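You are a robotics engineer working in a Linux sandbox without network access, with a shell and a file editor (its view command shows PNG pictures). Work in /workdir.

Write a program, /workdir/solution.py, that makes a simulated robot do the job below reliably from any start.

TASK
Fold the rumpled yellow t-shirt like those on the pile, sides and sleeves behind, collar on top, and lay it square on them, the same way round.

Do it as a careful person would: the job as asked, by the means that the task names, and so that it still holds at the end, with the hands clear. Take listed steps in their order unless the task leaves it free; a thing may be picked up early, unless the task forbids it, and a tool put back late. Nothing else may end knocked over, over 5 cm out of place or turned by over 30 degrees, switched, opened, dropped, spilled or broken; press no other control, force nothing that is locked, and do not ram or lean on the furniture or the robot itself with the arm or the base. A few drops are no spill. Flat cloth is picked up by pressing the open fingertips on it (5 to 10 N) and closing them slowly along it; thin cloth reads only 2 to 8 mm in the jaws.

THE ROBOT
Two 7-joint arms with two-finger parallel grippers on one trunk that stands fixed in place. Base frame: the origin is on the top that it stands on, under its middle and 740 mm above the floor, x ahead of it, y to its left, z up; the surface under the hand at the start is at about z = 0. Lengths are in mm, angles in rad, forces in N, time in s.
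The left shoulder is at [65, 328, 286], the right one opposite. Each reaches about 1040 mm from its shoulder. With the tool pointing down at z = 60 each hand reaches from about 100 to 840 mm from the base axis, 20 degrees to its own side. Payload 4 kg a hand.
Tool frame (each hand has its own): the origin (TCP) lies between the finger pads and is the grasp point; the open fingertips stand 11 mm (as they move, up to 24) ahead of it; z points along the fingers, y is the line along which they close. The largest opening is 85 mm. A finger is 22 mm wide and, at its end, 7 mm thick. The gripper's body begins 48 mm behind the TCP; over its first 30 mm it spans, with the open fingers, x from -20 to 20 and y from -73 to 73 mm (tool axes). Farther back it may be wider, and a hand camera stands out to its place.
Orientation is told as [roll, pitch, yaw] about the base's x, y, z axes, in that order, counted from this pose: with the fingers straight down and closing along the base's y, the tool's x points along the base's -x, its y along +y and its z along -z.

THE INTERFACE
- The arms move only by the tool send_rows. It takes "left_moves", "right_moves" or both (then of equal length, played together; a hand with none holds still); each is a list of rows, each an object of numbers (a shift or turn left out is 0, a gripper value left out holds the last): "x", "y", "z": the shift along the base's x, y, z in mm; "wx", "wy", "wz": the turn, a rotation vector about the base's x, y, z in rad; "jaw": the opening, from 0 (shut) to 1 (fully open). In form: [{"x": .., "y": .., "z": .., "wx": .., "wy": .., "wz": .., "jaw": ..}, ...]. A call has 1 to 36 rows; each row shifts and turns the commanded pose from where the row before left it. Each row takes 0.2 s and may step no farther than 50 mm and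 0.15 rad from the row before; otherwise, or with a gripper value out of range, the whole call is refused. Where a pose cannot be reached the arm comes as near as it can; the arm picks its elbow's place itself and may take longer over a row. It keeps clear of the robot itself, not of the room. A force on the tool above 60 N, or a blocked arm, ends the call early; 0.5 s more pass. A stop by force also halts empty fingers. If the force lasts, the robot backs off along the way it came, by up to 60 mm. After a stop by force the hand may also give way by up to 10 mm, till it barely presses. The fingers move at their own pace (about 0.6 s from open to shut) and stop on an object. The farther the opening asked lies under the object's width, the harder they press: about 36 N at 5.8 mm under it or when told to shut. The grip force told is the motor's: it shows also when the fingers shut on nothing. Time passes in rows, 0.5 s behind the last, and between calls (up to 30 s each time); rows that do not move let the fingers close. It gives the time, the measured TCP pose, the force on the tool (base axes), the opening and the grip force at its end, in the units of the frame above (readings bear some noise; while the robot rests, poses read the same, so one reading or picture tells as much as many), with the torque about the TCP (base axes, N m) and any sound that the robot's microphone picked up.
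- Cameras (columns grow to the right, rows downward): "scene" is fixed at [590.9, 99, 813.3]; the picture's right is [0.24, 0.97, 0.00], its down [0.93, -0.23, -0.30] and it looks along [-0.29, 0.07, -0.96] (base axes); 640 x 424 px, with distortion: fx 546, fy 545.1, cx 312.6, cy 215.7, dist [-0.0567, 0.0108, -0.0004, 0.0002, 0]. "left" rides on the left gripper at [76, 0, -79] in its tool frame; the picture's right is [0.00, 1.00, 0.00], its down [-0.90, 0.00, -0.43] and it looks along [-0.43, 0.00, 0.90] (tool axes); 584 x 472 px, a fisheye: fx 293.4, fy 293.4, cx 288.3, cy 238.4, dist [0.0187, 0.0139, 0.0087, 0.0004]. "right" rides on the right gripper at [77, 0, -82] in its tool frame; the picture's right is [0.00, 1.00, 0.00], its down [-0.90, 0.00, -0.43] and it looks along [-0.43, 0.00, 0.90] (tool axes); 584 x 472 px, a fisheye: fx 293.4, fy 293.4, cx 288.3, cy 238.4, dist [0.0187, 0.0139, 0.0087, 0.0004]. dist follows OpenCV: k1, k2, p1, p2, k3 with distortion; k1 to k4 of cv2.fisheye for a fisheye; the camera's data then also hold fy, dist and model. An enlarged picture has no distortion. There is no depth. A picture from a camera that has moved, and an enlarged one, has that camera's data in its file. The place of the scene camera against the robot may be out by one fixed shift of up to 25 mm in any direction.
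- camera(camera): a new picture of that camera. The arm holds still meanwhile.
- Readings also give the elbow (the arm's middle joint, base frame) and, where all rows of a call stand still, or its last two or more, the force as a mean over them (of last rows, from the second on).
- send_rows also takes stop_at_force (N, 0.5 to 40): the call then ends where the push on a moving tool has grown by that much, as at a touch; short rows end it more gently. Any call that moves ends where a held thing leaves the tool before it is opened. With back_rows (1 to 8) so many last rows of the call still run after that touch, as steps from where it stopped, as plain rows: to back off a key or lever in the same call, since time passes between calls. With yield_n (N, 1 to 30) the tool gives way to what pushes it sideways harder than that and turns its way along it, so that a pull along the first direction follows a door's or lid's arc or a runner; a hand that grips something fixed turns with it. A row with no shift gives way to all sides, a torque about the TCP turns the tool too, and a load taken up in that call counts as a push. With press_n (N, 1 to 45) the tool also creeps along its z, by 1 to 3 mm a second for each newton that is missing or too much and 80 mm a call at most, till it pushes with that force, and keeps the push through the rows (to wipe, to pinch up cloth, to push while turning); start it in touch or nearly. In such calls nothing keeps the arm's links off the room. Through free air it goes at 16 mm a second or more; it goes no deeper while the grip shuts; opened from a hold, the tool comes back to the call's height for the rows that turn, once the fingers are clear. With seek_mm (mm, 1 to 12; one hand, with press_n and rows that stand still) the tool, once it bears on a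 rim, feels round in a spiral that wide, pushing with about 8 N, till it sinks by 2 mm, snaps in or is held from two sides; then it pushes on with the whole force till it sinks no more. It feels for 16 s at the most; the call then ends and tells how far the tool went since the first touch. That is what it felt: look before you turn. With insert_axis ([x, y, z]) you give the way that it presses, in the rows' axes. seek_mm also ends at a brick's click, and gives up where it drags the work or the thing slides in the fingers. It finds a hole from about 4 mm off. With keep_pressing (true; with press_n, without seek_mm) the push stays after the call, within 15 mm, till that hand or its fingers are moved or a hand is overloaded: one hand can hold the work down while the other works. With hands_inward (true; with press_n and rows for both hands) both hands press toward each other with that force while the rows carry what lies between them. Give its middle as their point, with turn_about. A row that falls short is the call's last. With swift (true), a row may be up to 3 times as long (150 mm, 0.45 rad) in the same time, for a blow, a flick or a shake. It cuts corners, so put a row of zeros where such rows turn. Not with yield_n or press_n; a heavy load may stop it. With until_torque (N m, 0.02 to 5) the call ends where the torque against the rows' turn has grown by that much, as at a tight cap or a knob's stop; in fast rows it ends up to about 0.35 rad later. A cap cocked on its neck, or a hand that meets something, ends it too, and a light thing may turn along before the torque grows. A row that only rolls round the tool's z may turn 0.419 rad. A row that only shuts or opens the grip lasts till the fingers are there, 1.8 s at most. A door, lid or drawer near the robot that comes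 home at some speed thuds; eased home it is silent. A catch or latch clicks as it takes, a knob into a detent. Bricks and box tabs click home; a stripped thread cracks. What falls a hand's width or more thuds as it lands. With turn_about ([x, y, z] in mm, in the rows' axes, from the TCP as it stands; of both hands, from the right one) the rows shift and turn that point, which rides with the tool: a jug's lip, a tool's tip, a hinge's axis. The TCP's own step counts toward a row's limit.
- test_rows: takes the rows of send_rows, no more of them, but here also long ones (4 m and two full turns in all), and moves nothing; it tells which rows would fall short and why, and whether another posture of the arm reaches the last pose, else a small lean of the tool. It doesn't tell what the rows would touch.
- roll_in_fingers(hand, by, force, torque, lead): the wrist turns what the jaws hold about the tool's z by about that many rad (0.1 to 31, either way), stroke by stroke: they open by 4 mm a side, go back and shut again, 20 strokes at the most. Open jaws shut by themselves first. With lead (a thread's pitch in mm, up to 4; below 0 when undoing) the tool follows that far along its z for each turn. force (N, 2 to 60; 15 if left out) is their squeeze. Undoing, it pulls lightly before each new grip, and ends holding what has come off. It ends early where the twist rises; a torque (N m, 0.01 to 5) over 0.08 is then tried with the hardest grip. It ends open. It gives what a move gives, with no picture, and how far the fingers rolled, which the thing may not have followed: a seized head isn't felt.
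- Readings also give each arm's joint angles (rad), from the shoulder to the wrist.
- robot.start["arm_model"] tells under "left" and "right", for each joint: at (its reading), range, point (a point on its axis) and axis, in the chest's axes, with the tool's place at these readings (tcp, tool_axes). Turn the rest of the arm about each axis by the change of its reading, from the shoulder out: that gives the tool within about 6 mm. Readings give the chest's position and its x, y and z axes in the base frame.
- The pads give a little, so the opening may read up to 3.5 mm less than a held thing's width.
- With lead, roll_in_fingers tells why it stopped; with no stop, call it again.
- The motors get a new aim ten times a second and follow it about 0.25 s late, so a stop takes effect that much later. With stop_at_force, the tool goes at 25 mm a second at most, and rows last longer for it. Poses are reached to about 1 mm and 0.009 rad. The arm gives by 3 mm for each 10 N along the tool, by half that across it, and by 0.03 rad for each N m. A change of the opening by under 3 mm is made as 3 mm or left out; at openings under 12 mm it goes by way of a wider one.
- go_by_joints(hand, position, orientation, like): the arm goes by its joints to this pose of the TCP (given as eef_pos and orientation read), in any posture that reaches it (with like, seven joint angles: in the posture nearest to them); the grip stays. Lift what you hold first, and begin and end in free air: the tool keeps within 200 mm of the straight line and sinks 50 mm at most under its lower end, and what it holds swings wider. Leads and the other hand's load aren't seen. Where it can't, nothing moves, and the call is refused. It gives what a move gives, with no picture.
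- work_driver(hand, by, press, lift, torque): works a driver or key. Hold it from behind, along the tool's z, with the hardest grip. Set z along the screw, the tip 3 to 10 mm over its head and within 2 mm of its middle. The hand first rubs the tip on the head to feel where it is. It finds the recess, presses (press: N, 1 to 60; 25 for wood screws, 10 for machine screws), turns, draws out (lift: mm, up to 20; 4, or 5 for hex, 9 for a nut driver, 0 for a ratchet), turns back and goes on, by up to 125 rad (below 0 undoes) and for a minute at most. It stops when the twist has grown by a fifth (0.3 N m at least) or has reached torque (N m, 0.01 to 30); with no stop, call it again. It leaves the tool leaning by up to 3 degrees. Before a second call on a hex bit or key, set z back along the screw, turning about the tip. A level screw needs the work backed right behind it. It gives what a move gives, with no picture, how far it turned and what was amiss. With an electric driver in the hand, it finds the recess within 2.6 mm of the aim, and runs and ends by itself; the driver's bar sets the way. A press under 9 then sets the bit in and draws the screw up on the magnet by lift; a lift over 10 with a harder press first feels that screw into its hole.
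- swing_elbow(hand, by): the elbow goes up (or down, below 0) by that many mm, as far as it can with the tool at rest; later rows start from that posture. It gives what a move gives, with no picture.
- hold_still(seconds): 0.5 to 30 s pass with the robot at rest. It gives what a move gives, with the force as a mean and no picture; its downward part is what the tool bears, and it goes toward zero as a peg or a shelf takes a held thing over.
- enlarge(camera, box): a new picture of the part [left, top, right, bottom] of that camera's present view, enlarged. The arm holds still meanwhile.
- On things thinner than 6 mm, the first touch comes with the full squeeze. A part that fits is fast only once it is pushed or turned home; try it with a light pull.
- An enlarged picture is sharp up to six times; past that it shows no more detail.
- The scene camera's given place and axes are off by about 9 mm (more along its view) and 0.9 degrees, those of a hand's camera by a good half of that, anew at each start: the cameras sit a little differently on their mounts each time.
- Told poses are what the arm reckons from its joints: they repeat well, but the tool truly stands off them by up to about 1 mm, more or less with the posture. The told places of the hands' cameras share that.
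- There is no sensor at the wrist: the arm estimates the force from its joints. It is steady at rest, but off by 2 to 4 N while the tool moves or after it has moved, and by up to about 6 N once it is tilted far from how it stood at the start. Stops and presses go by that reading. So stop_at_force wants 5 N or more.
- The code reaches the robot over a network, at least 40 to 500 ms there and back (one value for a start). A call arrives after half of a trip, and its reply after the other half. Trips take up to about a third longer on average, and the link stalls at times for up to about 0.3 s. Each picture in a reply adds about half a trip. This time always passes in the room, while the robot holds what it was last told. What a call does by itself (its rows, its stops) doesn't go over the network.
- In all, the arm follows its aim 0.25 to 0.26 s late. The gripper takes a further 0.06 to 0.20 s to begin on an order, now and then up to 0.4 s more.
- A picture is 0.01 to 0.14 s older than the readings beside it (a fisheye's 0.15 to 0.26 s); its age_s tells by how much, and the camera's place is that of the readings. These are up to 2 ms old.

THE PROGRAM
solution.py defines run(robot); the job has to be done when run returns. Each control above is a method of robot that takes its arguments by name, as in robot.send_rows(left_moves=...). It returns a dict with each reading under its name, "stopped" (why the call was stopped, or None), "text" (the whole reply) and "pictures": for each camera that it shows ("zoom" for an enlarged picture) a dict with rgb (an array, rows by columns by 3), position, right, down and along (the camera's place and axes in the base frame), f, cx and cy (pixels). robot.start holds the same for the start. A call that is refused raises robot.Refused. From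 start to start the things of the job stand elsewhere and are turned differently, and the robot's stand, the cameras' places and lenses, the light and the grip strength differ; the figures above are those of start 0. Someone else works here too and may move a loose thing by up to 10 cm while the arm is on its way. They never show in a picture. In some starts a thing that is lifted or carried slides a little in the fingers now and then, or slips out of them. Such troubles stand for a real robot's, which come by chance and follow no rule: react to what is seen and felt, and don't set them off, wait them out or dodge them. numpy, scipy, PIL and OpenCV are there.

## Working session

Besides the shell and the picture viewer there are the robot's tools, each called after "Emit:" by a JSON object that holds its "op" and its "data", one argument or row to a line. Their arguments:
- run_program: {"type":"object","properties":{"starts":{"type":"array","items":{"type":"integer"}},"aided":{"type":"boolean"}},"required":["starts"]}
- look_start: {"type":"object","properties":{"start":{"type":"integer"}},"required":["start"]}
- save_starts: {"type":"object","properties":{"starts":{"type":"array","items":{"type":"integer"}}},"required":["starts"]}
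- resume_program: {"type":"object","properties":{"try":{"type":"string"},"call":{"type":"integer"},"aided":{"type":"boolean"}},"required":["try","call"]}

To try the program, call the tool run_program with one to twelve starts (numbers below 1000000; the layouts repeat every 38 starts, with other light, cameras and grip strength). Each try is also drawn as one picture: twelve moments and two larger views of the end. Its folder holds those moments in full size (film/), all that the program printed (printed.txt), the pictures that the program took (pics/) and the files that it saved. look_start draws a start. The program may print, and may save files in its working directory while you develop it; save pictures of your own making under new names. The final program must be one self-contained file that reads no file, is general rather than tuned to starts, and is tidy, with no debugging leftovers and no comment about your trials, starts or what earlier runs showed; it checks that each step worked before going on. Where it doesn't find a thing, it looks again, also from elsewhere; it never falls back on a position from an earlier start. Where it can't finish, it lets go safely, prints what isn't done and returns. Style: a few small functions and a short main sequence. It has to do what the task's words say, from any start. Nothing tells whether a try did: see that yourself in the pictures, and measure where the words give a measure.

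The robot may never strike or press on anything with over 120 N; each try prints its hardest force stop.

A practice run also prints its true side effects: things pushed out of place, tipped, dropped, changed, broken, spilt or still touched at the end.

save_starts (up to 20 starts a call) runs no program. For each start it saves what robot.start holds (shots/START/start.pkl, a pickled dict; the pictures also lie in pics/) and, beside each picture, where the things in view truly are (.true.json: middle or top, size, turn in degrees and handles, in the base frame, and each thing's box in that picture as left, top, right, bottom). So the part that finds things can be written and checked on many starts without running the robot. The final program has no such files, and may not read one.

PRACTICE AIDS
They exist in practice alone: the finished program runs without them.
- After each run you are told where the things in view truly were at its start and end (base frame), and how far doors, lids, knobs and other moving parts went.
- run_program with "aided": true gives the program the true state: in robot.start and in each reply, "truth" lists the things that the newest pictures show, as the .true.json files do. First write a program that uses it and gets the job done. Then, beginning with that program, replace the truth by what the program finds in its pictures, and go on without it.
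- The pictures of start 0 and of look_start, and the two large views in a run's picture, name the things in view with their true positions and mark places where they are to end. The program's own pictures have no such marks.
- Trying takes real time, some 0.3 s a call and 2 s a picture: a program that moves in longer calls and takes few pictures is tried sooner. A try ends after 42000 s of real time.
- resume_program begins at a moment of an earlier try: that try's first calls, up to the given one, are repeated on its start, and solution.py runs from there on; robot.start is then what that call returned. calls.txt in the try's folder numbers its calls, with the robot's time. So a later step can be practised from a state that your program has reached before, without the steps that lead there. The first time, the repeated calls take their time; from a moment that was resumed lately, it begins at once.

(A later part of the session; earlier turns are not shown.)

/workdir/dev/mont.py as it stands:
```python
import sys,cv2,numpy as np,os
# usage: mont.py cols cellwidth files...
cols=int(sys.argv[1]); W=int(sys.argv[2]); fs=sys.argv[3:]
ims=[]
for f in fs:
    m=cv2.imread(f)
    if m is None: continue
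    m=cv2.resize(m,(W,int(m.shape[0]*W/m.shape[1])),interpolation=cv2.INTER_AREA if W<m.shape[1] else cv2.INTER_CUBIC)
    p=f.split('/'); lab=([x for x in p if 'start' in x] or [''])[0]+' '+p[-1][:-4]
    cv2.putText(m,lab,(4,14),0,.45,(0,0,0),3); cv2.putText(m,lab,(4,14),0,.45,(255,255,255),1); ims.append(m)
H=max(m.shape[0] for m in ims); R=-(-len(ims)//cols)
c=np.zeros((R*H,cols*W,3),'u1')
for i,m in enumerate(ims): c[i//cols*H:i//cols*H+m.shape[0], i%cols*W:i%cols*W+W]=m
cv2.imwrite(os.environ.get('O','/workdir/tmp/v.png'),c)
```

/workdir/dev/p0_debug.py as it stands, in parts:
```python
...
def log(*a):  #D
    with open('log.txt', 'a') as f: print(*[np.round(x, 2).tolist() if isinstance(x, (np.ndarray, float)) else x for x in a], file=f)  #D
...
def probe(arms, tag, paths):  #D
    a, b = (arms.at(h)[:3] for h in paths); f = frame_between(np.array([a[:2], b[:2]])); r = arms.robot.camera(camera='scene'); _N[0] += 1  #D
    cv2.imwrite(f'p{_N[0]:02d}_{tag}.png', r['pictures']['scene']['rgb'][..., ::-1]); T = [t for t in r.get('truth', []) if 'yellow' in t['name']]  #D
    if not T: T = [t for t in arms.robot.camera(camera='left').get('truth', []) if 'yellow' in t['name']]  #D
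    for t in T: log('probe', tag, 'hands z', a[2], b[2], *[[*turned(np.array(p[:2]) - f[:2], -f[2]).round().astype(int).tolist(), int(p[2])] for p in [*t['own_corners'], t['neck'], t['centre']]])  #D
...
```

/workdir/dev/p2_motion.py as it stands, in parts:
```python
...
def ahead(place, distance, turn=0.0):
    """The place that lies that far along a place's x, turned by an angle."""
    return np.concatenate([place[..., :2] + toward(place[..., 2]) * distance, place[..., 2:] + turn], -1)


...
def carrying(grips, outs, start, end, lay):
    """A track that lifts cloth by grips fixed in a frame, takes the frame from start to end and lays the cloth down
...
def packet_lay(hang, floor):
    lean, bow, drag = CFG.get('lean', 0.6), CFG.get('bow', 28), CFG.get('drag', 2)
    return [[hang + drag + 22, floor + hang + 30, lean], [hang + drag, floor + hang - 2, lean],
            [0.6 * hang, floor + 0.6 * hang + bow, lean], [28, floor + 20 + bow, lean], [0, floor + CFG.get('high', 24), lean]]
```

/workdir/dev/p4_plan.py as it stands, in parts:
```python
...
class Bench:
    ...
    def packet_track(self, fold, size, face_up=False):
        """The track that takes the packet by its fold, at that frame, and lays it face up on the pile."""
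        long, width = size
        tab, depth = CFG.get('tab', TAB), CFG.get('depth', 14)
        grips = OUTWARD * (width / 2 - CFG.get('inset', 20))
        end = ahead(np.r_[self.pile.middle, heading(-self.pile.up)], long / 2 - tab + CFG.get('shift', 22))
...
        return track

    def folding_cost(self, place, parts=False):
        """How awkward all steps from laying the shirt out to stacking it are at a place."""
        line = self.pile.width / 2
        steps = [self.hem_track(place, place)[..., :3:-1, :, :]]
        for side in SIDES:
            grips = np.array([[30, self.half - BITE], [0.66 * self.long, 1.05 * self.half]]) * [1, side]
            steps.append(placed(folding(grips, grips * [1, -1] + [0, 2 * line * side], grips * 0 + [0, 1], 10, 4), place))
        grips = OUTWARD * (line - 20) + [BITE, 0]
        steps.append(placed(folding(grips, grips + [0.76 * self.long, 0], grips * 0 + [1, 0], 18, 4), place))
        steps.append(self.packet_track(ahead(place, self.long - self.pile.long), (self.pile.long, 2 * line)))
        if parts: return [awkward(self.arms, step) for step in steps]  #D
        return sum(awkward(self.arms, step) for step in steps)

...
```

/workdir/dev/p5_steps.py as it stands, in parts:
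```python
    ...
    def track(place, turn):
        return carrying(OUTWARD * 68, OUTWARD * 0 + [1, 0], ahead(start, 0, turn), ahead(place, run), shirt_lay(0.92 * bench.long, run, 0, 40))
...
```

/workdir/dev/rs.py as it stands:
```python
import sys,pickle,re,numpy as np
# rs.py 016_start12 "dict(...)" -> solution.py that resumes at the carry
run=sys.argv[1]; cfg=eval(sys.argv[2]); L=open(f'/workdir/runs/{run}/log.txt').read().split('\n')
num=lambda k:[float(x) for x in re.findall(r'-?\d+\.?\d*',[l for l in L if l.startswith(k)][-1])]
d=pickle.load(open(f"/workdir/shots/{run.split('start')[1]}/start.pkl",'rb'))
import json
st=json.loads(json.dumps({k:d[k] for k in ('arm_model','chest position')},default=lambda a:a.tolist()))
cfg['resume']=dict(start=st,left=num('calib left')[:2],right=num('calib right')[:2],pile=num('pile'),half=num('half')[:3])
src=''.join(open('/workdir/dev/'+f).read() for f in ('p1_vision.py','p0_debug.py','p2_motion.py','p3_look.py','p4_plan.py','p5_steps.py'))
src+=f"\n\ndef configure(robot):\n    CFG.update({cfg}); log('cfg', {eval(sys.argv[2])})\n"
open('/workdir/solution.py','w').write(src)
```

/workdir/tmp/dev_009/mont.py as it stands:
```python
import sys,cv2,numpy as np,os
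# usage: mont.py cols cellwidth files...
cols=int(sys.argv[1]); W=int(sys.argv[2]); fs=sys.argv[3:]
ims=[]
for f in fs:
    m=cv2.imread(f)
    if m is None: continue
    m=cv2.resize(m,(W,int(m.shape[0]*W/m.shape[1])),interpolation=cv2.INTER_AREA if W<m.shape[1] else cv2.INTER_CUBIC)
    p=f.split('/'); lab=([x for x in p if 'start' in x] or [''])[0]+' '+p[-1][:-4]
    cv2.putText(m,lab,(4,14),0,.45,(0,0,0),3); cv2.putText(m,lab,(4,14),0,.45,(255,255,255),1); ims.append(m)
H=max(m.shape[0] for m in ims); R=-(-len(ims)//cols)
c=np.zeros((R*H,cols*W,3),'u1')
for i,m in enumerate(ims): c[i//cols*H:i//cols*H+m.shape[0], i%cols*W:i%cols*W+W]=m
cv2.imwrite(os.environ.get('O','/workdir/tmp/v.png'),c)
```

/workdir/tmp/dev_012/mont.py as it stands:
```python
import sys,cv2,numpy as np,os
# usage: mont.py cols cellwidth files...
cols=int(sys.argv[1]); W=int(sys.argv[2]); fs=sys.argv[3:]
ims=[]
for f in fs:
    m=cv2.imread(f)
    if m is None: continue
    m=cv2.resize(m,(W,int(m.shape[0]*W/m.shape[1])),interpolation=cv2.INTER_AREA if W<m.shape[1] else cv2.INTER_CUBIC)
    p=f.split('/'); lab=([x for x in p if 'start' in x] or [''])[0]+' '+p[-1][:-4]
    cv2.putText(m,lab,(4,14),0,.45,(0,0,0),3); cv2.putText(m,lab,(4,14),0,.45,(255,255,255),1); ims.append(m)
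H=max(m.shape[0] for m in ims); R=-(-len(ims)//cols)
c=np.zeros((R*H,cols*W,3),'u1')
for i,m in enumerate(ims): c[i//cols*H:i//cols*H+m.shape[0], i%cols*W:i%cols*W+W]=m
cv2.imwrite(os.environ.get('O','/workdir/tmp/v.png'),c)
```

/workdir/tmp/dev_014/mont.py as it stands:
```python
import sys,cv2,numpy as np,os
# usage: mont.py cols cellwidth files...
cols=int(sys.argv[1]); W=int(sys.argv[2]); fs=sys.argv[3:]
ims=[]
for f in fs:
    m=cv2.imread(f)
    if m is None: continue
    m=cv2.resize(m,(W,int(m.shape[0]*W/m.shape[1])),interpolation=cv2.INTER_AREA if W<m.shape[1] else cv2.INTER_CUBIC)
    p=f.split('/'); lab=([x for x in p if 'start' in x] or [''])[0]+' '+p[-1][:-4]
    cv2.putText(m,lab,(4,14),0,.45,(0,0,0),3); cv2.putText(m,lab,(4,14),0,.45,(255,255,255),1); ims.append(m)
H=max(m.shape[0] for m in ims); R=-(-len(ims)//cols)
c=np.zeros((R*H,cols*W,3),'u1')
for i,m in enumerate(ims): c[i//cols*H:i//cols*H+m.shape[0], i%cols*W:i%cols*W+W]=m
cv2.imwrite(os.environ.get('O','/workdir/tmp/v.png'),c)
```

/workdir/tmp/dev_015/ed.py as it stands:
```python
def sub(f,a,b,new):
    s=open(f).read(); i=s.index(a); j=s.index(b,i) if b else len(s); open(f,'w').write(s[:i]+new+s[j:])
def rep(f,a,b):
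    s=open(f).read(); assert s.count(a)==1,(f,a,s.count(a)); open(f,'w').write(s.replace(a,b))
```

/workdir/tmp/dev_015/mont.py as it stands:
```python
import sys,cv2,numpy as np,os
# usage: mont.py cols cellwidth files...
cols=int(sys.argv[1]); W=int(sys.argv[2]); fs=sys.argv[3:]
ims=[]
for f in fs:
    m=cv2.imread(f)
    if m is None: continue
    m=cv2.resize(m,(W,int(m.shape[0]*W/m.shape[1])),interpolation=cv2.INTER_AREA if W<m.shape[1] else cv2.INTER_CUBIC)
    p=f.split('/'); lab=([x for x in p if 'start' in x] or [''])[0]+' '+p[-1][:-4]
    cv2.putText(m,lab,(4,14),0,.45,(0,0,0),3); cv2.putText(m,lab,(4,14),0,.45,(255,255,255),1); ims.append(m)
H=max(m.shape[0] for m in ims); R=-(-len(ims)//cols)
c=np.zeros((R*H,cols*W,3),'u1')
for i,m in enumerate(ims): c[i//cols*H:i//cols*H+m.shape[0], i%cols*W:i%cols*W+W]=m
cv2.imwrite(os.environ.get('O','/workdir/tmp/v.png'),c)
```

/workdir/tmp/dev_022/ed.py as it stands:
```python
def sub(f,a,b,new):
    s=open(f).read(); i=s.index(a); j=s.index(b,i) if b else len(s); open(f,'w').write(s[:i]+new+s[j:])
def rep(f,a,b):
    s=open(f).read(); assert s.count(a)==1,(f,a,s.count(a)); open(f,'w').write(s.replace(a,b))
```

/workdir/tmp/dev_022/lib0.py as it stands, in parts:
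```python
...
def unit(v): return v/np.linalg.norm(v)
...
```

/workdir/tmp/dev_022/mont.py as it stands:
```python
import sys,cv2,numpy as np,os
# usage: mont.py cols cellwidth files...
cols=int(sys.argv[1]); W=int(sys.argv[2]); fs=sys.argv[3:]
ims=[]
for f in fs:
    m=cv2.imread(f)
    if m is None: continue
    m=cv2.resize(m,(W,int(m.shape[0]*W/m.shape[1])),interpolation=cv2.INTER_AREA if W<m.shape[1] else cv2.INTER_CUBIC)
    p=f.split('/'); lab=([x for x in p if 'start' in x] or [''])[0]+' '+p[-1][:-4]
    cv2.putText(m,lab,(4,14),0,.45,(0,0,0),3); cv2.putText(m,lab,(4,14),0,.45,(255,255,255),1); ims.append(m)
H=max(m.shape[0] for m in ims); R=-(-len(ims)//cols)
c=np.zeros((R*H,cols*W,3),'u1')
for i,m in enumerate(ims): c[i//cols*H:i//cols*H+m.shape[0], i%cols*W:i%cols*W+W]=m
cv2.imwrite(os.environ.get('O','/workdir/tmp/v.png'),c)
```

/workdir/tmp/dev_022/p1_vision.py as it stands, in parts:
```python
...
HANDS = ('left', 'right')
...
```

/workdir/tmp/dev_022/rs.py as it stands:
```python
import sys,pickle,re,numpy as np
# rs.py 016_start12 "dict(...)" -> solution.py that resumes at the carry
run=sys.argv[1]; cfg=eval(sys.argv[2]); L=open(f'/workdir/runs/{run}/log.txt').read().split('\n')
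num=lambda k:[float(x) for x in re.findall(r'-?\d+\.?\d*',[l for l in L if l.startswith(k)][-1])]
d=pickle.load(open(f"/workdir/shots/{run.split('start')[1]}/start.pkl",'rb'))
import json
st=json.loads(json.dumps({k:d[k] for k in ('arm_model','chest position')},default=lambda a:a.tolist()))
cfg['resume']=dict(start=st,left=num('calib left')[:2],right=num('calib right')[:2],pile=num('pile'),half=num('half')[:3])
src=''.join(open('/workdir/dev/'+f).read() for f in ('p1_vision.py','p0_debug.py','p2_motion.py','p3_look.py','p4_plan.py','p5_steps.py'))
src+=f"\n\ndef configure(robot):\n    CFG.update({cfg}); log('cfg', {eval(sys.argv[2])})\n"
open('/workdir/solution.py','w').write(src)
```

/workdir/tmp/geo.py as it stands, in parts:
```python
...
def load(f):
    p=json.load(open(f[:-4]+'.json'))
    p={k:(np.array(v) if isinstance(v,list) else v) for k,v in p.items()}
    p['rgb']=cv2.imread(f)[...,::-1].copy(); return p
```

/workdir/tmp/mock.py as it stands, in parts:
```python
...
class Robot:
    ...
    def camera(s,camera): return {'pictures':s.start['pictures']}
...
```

```bash
cd /workdir/dev; grep -E "^(probe|end|carry|track)" ../runs/025*/log.txt | cut -c1-300; python3 mont.py 4 420 ../runs/024*/p0[1-6]*.png ../runs/025*/p0[1-6]*.png ../runs/02[45]*/z_end1.png
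```

```text
carry 4.02 0.01 218.62 181.53
track stack 4.02 right: [370.92, -116.83, 7.59, 1.62, -0.01, 0.32, 0.0] -> [701.13, 92.74, 60.0, 1.2, -0.12, 0.62, 0.0] left: [420.06, 15.9, 6.73, 4.36, 0.08, 0.2, 0.0] -> [799.69, 194.31, 60.0, 3.94, 0.21, 0.3, 0.0]
probe pinched hands z 10.04 8.63 [152, -41, 29] [162, 33, 12] [88, 9, 23] [66, -47, 17] [181, 3, 3] [68, -4, 12]
probe lifted hands z 255.44 253.85 [26, -103, 107] [16, 45, 89] [24, 12, 142] [26, -54, 167] [0, 3, 57] [11, -6, 181]
probe over hands z 243.04 242.59 [17, -93, 81] [7, 49, 73] [12, 13, 121] [14, -50, 147] [-11, 12, 42] [1, -4, 165]
probe touch hands z 210.3 211.3 [17, -94, 48] [-6, 47, 46] [10, 14, 88] [12, -51, 113] [-33, 11, 28] [-3, -3, 134]
probe mid hands z 169.0 169.07 [-54, -96, 46] [-62, 56, 49] [-17, 11, 51] [-8, -51, 62] [-111, 13, 33] [-23, -4, 101]
probe down hands z 61.55 62.13 [-132, -113, 51] [-148, 51, 47] [-104, 10, 47] [-90, -55, 50] [-188, 6, 43] [-67, -5, 55]
probe free hands z 182.71 182.67 [-156, -114, 48] [-171, 51, 47] [-127, 10, 47] [-113, -55, 50] [-211, 6, 43] [-89, -5, 54]
end [-93.83, 105.39] [-118.86, 102.06] loose 7.76 fill 0.85
```

View /workdir/tmp/v.png

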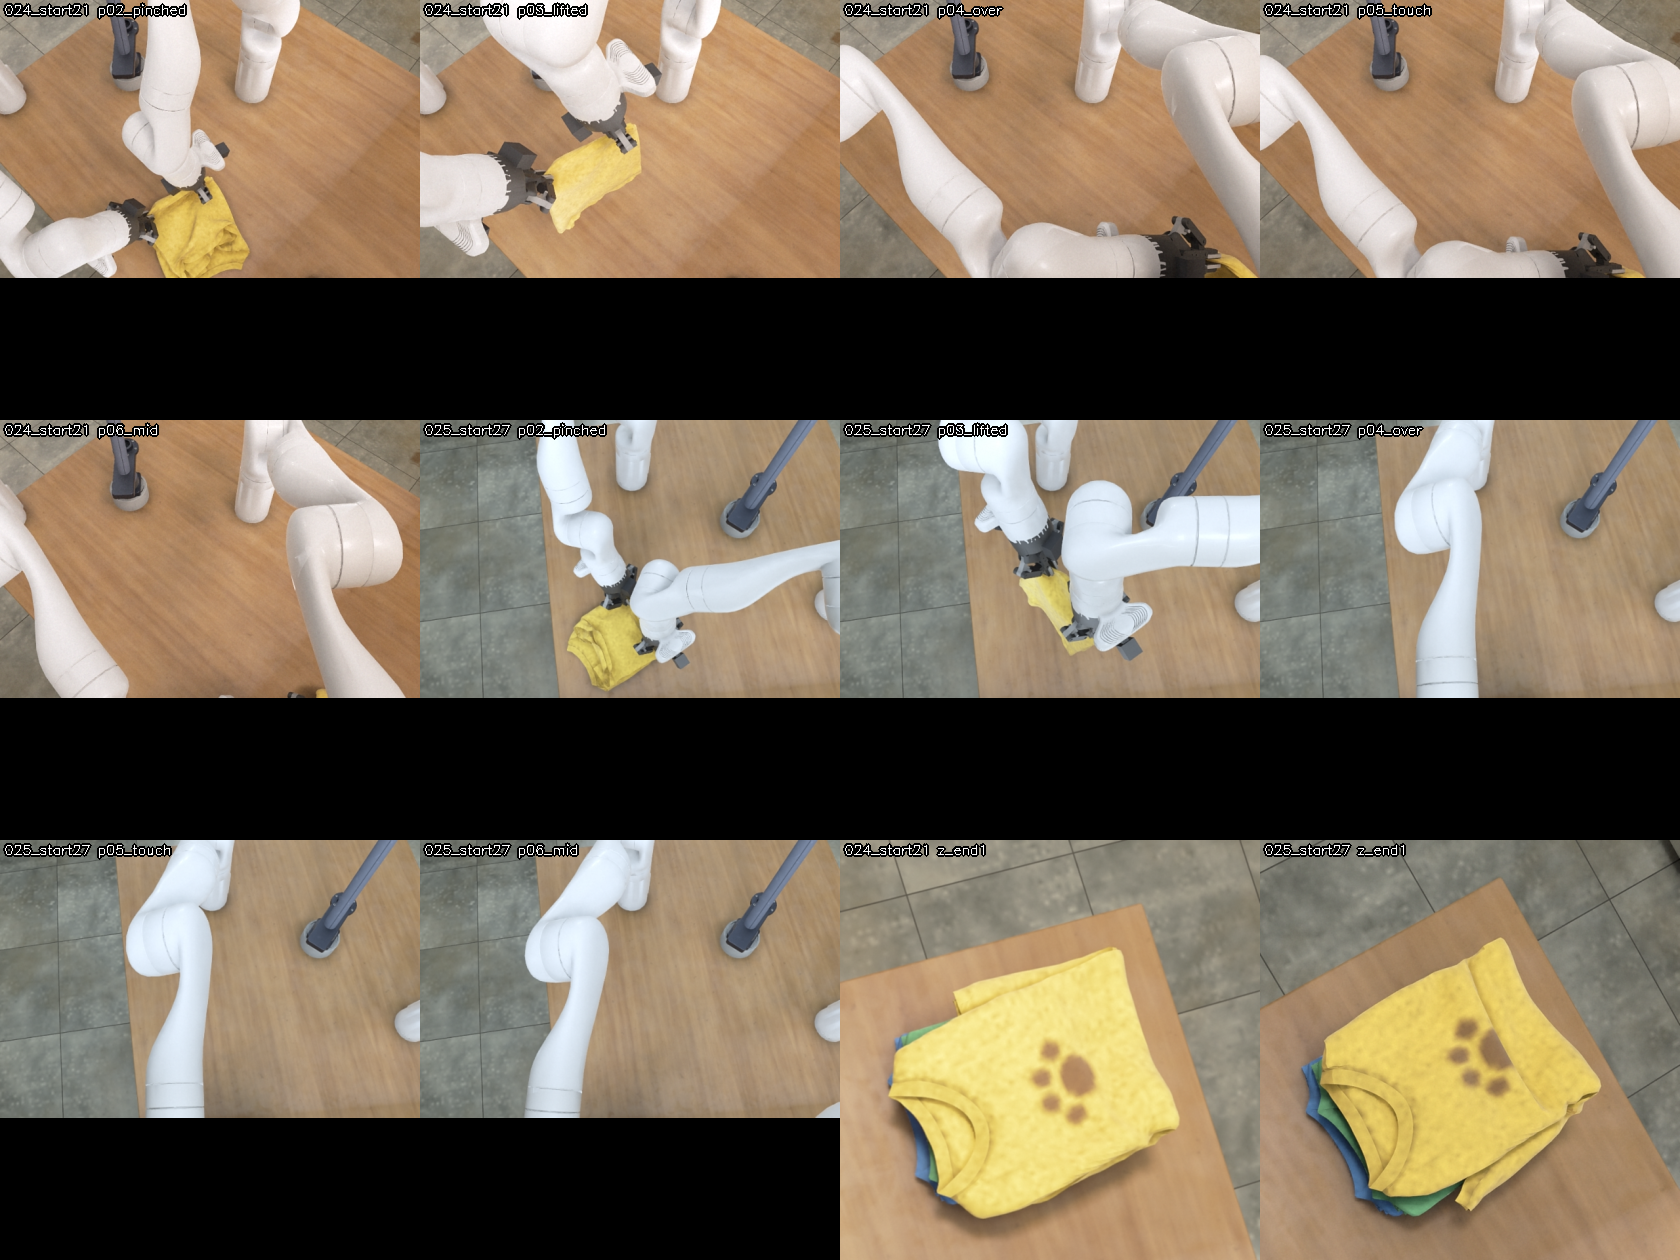

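```bash
cd /workdir/dev; python3 - <<'E'
from ed import *
rep('p4_plan.py',"""        return carrying(grips, grips * 0 + [-1, 0], ahead(fold, depth, np.pi * face_up), end, packet_lay(long - tab, self.pile.top))
""","""        track = carrying(grips, grips * 0 + [-1, 0], ahead(fold, depth, np.pi * face_up), end, packet_lay(long - tab, self.pile.top))
        track[..., 1:-2, :, 4:6] += CFG.get('toe', 0) * unit(track[..., 1:-2, ::-1, :2] - track[..., 1:-2, :, :2])
        return track
""")
E
python3 rs.py 023_start27 "dict(probe=1,inset=34)"
```

```text
(no output)
```

Emit:
{"op": "resume_program", "data": {
  "try": "023_start27",
  "call": 113,
  "aided": true
}}

```text
start 27: the program ran to its end; ended at 371 s after 31 calls; force stops 0; side effects: none; picture: runs/026_start27/film.png
truly, at the start (base frame, mm): yellow t-shirt middle [407.0, -65.0, 32.0], its own corners (two of the hem, then the upper outer ends) [[365.0, 3.0, 1.0], [407.0, -57.0, 1.0], [345.0, -156.0, 1.0], [448.0, 21.0, 1.0]], the middle of its top edge [428.0, -149.0, 5.0], 20% lying open; folded green t-shirt middle [681.0, 205.0, 31.0], turned 46.0 degrees; folded blue t-shirt middle [679.0, 218.0, 10.0], turned 44.0 degrees
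truly, at the end (base frame, mm): yellow t-shirt middle [701.0, 187.0, 55.0], its own corners (two of the hem, then the upper outer ends) [[594.0, 190.0, 47.0], [684.0, 275.0, 54.0], [681.0, 225.0, 49.0], [661.0, 159.0, 50.0]], the middle of its top edge [620.0, 273.0, 43.0], 29% lying open
```

```bash
cd /workdir/dev; python3 rs.py 023_start27 "dict(probe=1,toe=0.4)"
```

```text
(no output)
```

Emit:
{"op": "resume_program", "data": {
  "try": "023_start27",
  "call": 113,
  "aided": true
}}

```text
start 27: the program ran to its end; ended at 373 s after 31 calls; force stops 0; side effects: none; picture: runs/027_start27/film.png
truly, at the start (base frame, mm): yellow t-shirt middle [407.0, -65.0, 32.0], its own corners (two of the hem, then the upper outer ends) [[365.0, 3.0, 1.0], [407.0, -57.0, 1.0], [345.0, -156.0, 1.0], [448.0, 21.0, 1.0]], the middle of its top edge [428.0, -149.0, 5.0], 20% lying open; folded green t-shirt middle [681.0, 205.0, 31.0], turned 46.0 degrees; folded blue t-shirt middle [679.0, 218.0, 10.0], turned 44.0 degrees
truly, at the end (base frame, mm): yellow t-shirt middle [698.0, 188.0, 55.0], its own corners (two of the hem, then the upper outer ends) [[575.0, 155.0, 40.0], [679.0, 271.0, 54.0], [676.0, 230.0, 48.0], [643.0, 174.0, 49.0]], the middle of its top edge [624.0, 285.0, 43.0], 30% lying open
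```

```bash
cd /workdir/dev; cat > last.sh <<'E'
#!/bin/bash
# last.sh N : logs and end pictures of the last N runs
cd /workdir/runs; ds=$(ls -d 0*_start* | tail -$1); fs=""
for d in $ds; do echo "== $d"; grep -E "^(cfg|probe|end|carry|track stack|TROUBLE|CRASH|packet)|out of reach|stopped" $d/log.txt | cut -c1-260; done
python3 /workdir/dev/mont.py $1 ${2:-420} $(for k in z_end1 z_side1; do for d in $ds; do ls $d/$k.png; done; done)
E
chmod +x last.sh; ./last.sh 2
```

```text
== 026_start27
cfg {'probe': 1, 'inset': 34}
carry 5.78 0.01 218.39 182.15
track stack 5.78 right: [375.33, -104.89, 7.79, 1.62, -0.02, 0.35, 0.0] -> [710.58, 102.65, 60.0, 1.2, -0.08, 0.65, 0.0] left: [415.01, 2.14, 6.69, 4.36, 0.07, 0.2, 0.0] -> [790.08, 184.56, 60.0, 3.94, 0.21, 0.29, 0.0]
probe pinched hands z 10.47 8.11 [151, -37, 30] [161, 34, 13] [88, 10, 23] [67, -44, 17] [183, 6, 2] [69, -1, 12]
probe lifted hands z 255.02 253.43 [46, -81, 100] [18, 47, 90] [22, 11, 148] [19, -49, 175] [1, 5, 57] [11, -3, 180]
probe over hands z 240.26 242.69 [6, -59, 71] [10, 51, 75] [9, 14, 132] [1, -45, 156] [-11, 13, 43] [0, 0, 164]
probe touch hands z 211.43 210.16 [-3, -59, 44] [-5, 51, 46] [3, 12, 99] [-1, -47, 126] [-35, 15, 22] [-5, -1, 134]
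probe mid hands z 170.01 170.95 [-63, -67, 48] [-64, 51, 47] [-18, 10, 55] [-8, -46, 84] [-111, 15, 29] [-23, 0, 102]
probe down hands z 61.19 60.47 [-143, -76, 47] [-137, 47, 55] [-104, 10, 50] [-73, -52, 50] [-182, 2, 43] [-66, -3, 55]
probe free hands z 183.1 181.93 [-168, -74, 47] [-162, 49, 54] [-129, 11, 49] [-98, -50, 50] [-206, 4, 43] [-88, -2, 55]
end [-92.39, 99.52] [-118.74, 98.63] loose 4.52 fill 0.89
== 027_start27
cfg {'probe': 1, 'toe': 0.4}
carry 5.75 0.01 218.93 181.98
track stack 3.8 right: [370.63, -116.68, 7.59, 1.62, -0.01, 0.32, 0.0] -> [701.08, 92.47, 60.0, 1.2, -0.12, 0.62, 0.0] left: [419.85, 16.5, 6.73, 4.36, 0.08, 0.2, 0.0] -> [799.96, 194.36, 60.0, 3.94, 0.21, 0.3, 0.0]
probe pinched hands z 10.16 8.93 [152, -40, 29] [164, 34, 12] [90, 9, 23] [68, -47, 17] [183, 4, 3] [70, -4, 12]
probe lifted hands z 254.4 254.9 [23, -83, 96] [11, 33, 95] [8, 14, 151] [15, -45, 156] [-21, 14, 55] [4, -4, 180]
probe over hands z 243.43 242.24 [19, -87, 76] [13, 42, 77] [12, 12, 130] [13, -50, 137] [-18, 14, 41] [2, -4, 164]
probe touch hands z 211.29 210.79 [12, -88, 46] [0, 42, 46] [7, 12, 93] [14, -49, 103] [-38, 19, 20] [-3, -4, 133]
probe mid hands z 170.11 169.68 [-52, -95, 46] [-60, 41, 48] [-27, 12, 48] [-13, -44, 60] [-115, 19, 29] [-23, -3, 102]
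probe down hands z 60.64 61.19 [-134, -114, 42] [-137, 44, 56] [-113, 10, 48] [-98, -53, 49] [-187, 15, 43] [-68, -4, 55]
probe free hands z 183.38 183.82 [-157, -114, 40] [-162, 42, 54] [-136, 11, 48] [-121, -53, 49] [-212, 14, 43] [-91, -4, 55]
end [-92.28, 102.57] [-119.33, 106.12] loose 8.06 fill 0.84
```

View /workdir/tmp/v.png

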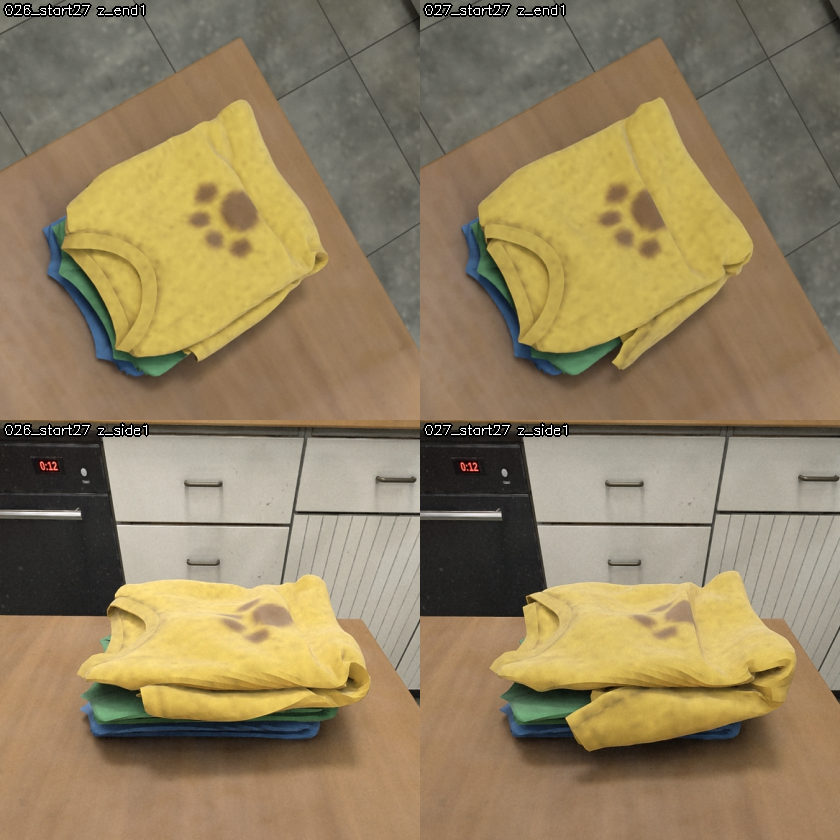

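```bash
cd /workdir/dev; python3 - <<'E'
from ed import *
sub('p4_plan.py',"        track = carrying(grips, grips * 0 + [-1, 0], ahead(fold","    def folding_cost","""        return carrying(grips, grips * 0 + [-1, 0], ahead(fold, depth, np.pi * face_up), end, packet_lay(long - tab, self.pile.top))

""")
rep('p4_plan.py',"CFG.get('inset', 20)","CFG.get('inset', 34)")
rep('p0_debug.py',"    if not T: T =","""    if CFG['probe'] > 1: [cv2.imwrite(f'q{_N[0]:02d}_{tag}_{h}.png', arms.robot.camera(camera=h)['pictures'][h]['rgb'][..., ::-1]) for h in HANDS]  #D
    if not T: T =""")
E
python3 rs.py 023_start27 "dict(probe=2)"
```

```text
(no output)
```

Emit:
{"op": "resume_program", "data": {
  "try": "023_start27",
  "call": 113,
  "aided": true
}}

```text
start 27: the program ran to its end; ended at 376 s after 45 calls; force stops 0; side effects: none; picture: runs/028_start27/film.png
truly, at the start (base frame, mm): yellow t-shirt middle [407.0, -65.0, 32.0], its own corners (two of the hem, then the upper outer ends) [[365.0, 3.0, 1.0], [407.0, -57.0, 1.0], [345.0, -156.0, 1.0], [448.0, 21.0, 1.0]], the middle of its top edge [428.0, -149.0, 5.0], 20% lying open; folded green t-shirt middle [681.0, 205.0, 31.0], turned 46.0 degrees; folded blue t-shirt middle [679.0, 218.0, 10.0], turned 44.0 degrees
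truly, at the end (base frame, mm): yellow t-shirt middle [701.0, 185.0, 57.0], its own corners (two of the hem, then the upper outer ends) [[603.0, 166.0, 61.0], [677.0, 275.0, 49.0], [682.0, 222.0, 48.0], [655.0, 160.0, 60.0]], the middle of its top edge [615.0, 268.0, 43.0], 28% lying open
```

```bash
cd /workdir/dev; ./last.sh 1; python3 mont.py 4 440 ../runs/028*/q*.png ../runs/028*/z_*.png
```

```text
== 028_start27
cfg {'probe': 2}
carry 5.81 0.01 217.68 181.38
track stack 5.81 right: [375.62, -103.96, 7.79, 1.62, -0.02, 0.35, 0.0] -> [710.6, 103.17, 60.0, 1.2, -0.08, 0.65, 0.0] left: [414.99, 2.36, 6.63, 4.36, 0.07, 0.19, 0.0] -> [789.55, 184.53, 60.0, 3.94, 0.18, 0.3, 0.0]
probe pinched hands z 10.51 8.67 [153, -40, 30] [164, 31, 13] [91, 8, 21] [69, -46, 17] [185, 3, 2] [71, -4, 12]
probe lifted hands z 254.52 253.3 [50, -86, 100] [14, 46, 89] [19, 11, 145] [19, -52, 167] [-1, 4, 55] [9, -4, 178]
probe over hands z 240.2 241.33 [25, -74, 73] [12, 49, 74] [12, 10, 126] [5, -47, 149] [-12, 10, 41] [2, -2, 162]
probe touch hands z 210.3 209.47 [21, -70, 46] [-8, 51, 46] [9, 9, 91] [5, -47, 119] [-36, 10, 29] [-5, -2, 133]
probe mid hands z 168.78 169.21 [-53, -79, 49] [-61, 51, 48] [-21, 13, 57] [-11, -49, 77] [-110, 14, 33] [-23, -2, 102]
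probe down hands z 62.06 60.89 [-119, -87, 60] [-142, 44, 49] [-103, 9, 49] [-79, -55, 59] [-182, -6, 43] [-65, -6, 57]
probe free hands z 184.22 182.95 [-144, -86, 61] [-166, 43, 49] [-126, 9, 48] [-102, -55, 60] [-206, -5, 43] [-87, -5, 57]
end [-89.29, 90.19] [-122.57, 96.32] loose 10.34 fill 0.86
```

View /workdir/tmp/v.png

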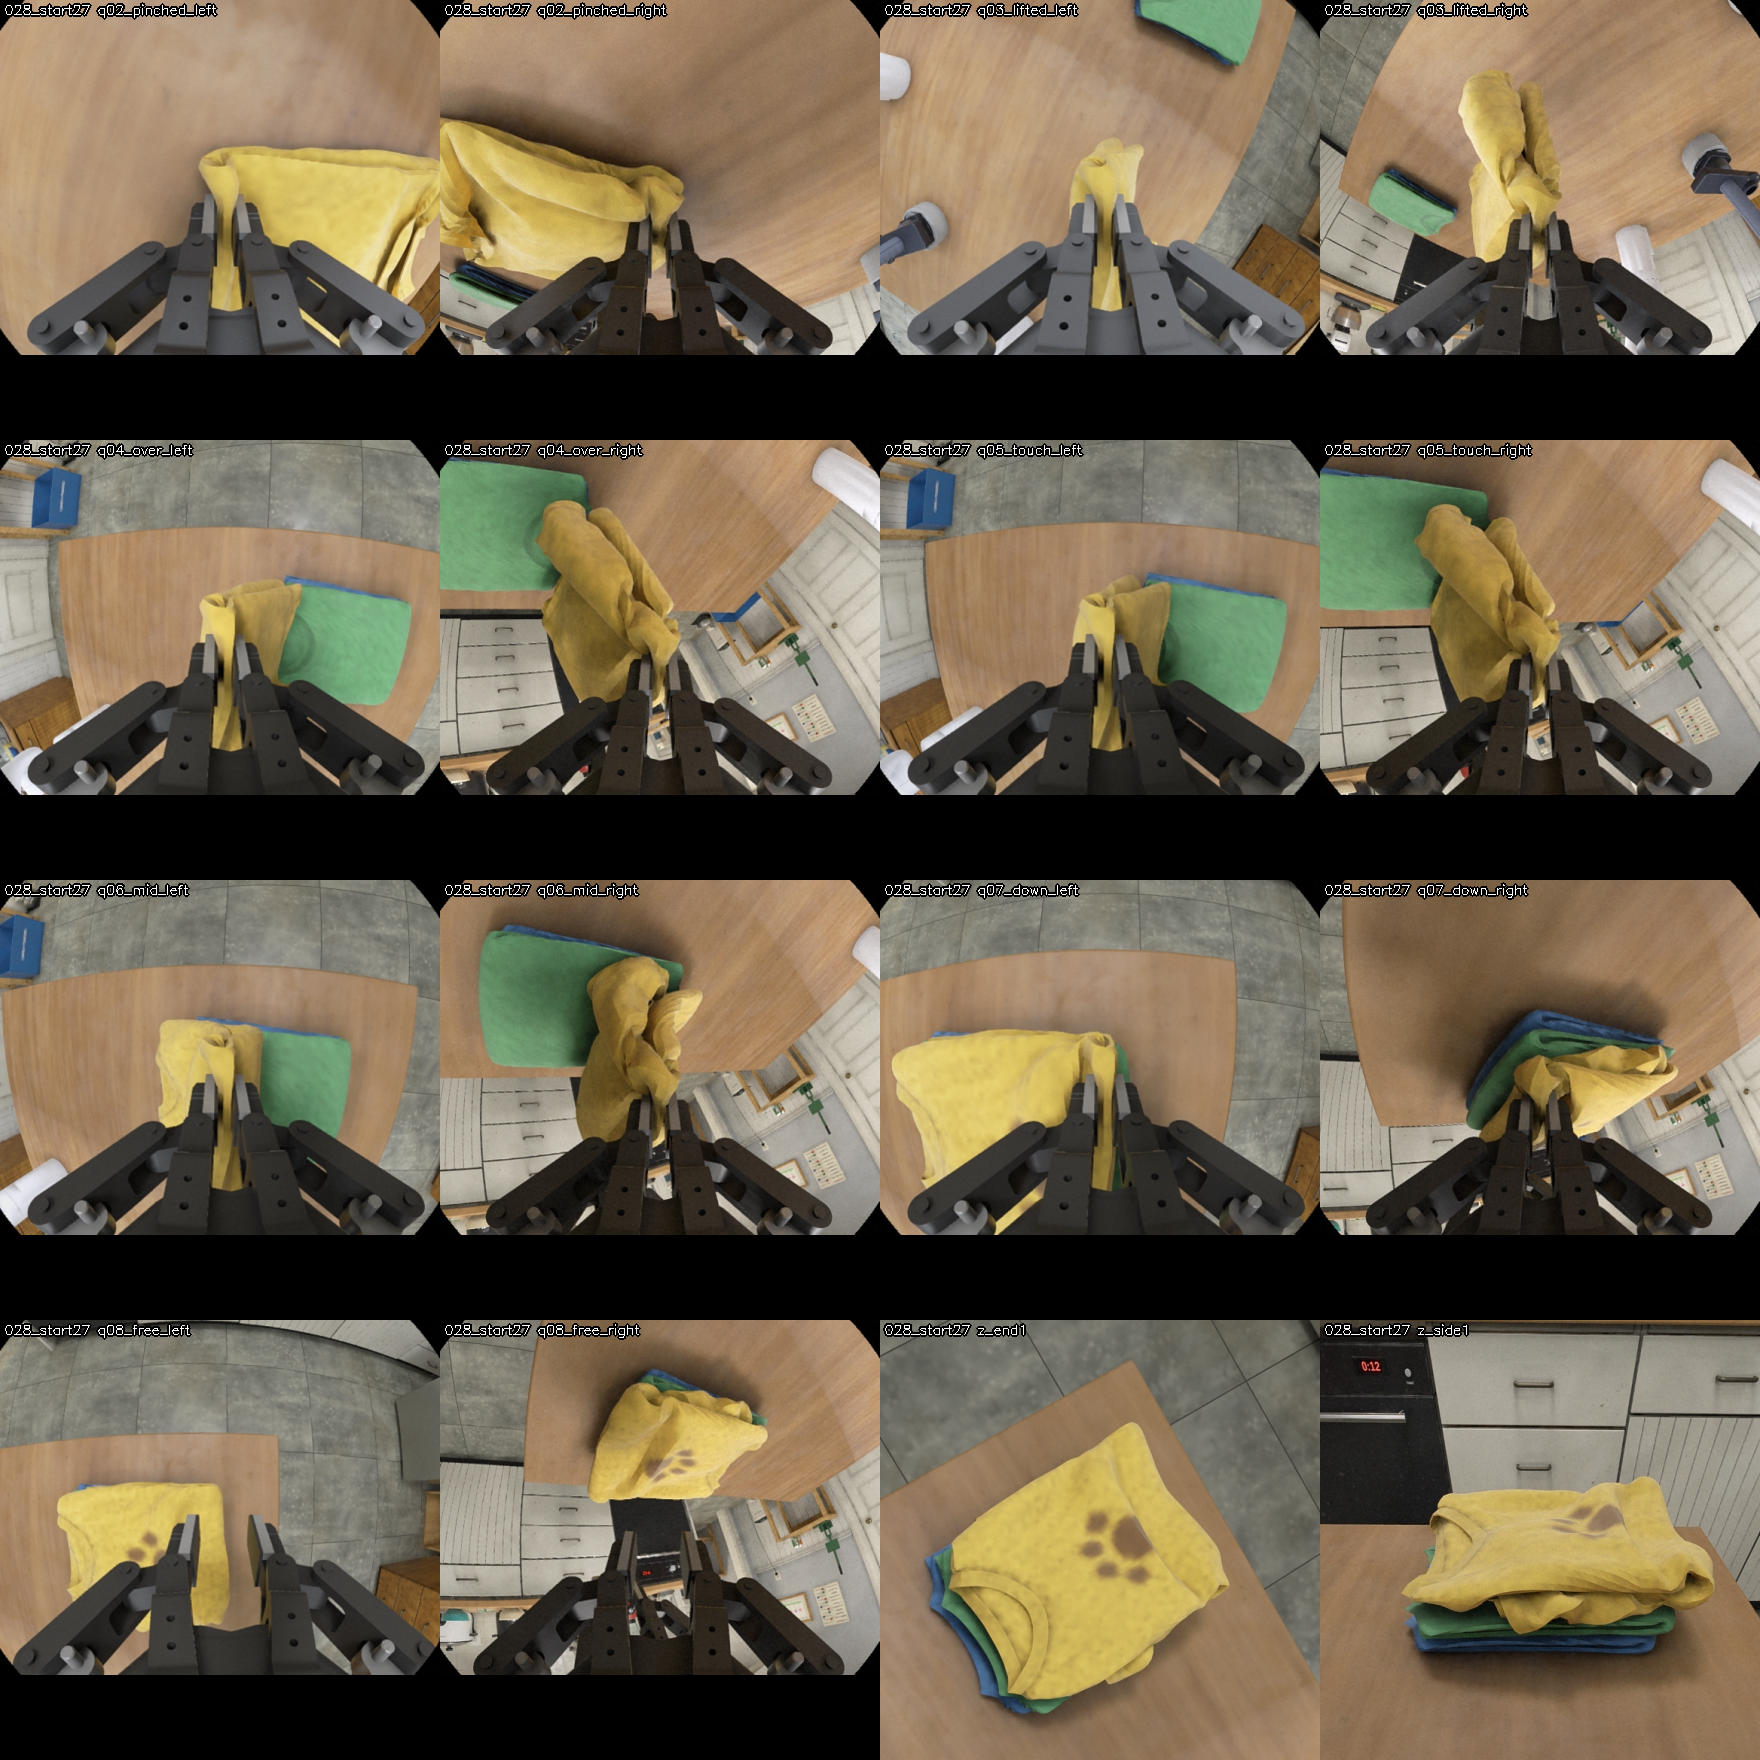

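```bash
cd /workdir/dev; python3 - <<'E'
import pickle
d=pickle.load(open('/workdir/shots/27/start.pkl','rb')); print(d['arm_model']['right']['range'])
E
grep -A14 "^track stack" ../runs/028*/log.txt | grep -v probe | cut -c1-200; for d in ../runs/023*; do echo $d $(grep -A7 "^track stack" $d/log.txt | grep -E "pinch|follow" | grep -oE "q[-0-9.]+,[-0-9.]+" | cut -d, -f2 | tr '\n' ' '); done
```

```text
[[-3.05433, 3.05433], [-2.19911, 2.19911], [-3.05433, 3.05433], [0.03491, 2.53073], [-3.05433, 3.05433], [-2.04204, 2.04204], [-3.05433, 3.05433]]
track stack 5.81 right: [375.62, -103.96, 7.79, 1.62, -0.02, 0.35, 0.0] -> [710.6, 103.17, 60.0, 1.2, -0.08, 0.65, 0.0] left: [414.99, 2.36, 6.63, 4.36, 0.07, 0.19, 0.0] -> [789.55, 184.53, 60.0, 3.94
  travel[22] t=328.4 r=35 l:[413, -3, 130] F[0, 2, 0] w42.5 q-0.5,-2.5 r:[376, -113, 130] F[0, -2, 2] w42.9 q-0.4,-1.6
  pinch[3] t=329.8 r=40 l:[414, -2, 32] F[-2, 4, 2] w42.5 q-0.4,-2.6 r:[376, -111, 32] F[0, -2, 5] w42.9 q-0.4,-1.5
  pinch[9] t=333.6 r=87 l:[414, -3, 32] F[-1, 0, 6] w7.9 q-0.4,-2.5 r:[378, -112, 33] F[1, 1, 10] w7.9 q-0.4,-1.5
  follow[9] t=337.3 r=139 l:[412, -1, 277] F[-2, -1, -1] w7.7 q-0.5,-2.3 r:[373, -113, 277] F[1, -1, -1] w7.3 q-0.4,-1.8
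  follow[15] t=342.3 r=196 l:[649, 315, 263] F[-4, 0, 0] w7.7 q-0.4,-1.1 r:[571, 228, 259] F[0, -1, 0] w7.3 q-0.3,-2.5
  follow[2] t=345.4 r=236 l:[665, 298, 231] F[-1, 1, -1] w7.7 q-0.4,-1.1 r:[588, 212, 229] F[1, -3, 2] w7.3 q-0.3,-2.5
  follow[3] t=348.1 r=267 l:[714, 249, 192] F[-2, 2, 0] w7.7 q-0.4,-1.2 r:[638, 162, 188] F[1, -1, 0] w7.3 q-0.3,-2.4
  follow[6] t=351.2 r=314 l:[785, 178, 83] F[-2, 2, 1] w7.7 q-0.4,-1.3 r:[712, 89, 81] F[-1, 3, 2] w7.3 q-0.3,-2.1
../runs/023_start10 -2.6 -0.9 -2.6 -0.9 -1.2 -1.9 -1.4 -1.6
../runs/023_start11 -2.5 -1.5 -2.5 -1.5 -1.3 -2.0 -1.3 -2.0
../runs/023_start13 -2.7 -1.6 -2.7 -1.6 -2.3 -1.5 -2.2 -1.4 -2.7 -1.6 -2.7 -1.6 -2.3 -1.6 -2.2 -1.6
../runs/023_start15 -2.6 -1.7 -2.6 -1.7 -1.4 -1.8
../runs/023_start18 -1.9 -2.4 -1.9 -2.4 -1.1 -2.1 -0.8 -2.1 -0.8 -2.1 -1.0 -1.9
../runs/023_start20 -2.3 -2.5 -2.3 -2.5 -1.2 -2.3 -1.2 -2.4 -1.2 -2.4 -1.2 -2.3
../runs/023_start21 -2.8 -1.0 -2.8 -1.0 -0.9 -2.1 -1.0 -2.0
../runs/023_start25 -2.8 -1.1 -2.8 -1.1 -1.1 -2.2 -1.1 -2.1
../runs/023_start27 -2.5 -1.4 -2.5 -1.4 -1.3 -2.1
../runs/023_start4 -2.4 -1.3 -2.4 -1.3 -1.5 -1.9 -2.1 -1.5 -2.1 -1.5 -1.5 -1.9
../runs/023_start5 -1.9 -2.1 -1.9 -2.1 -1.0 -2.0
../runs/023_start6 -2.7 -1.7 -2.7 -1.7 -1.4 -1.8
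```

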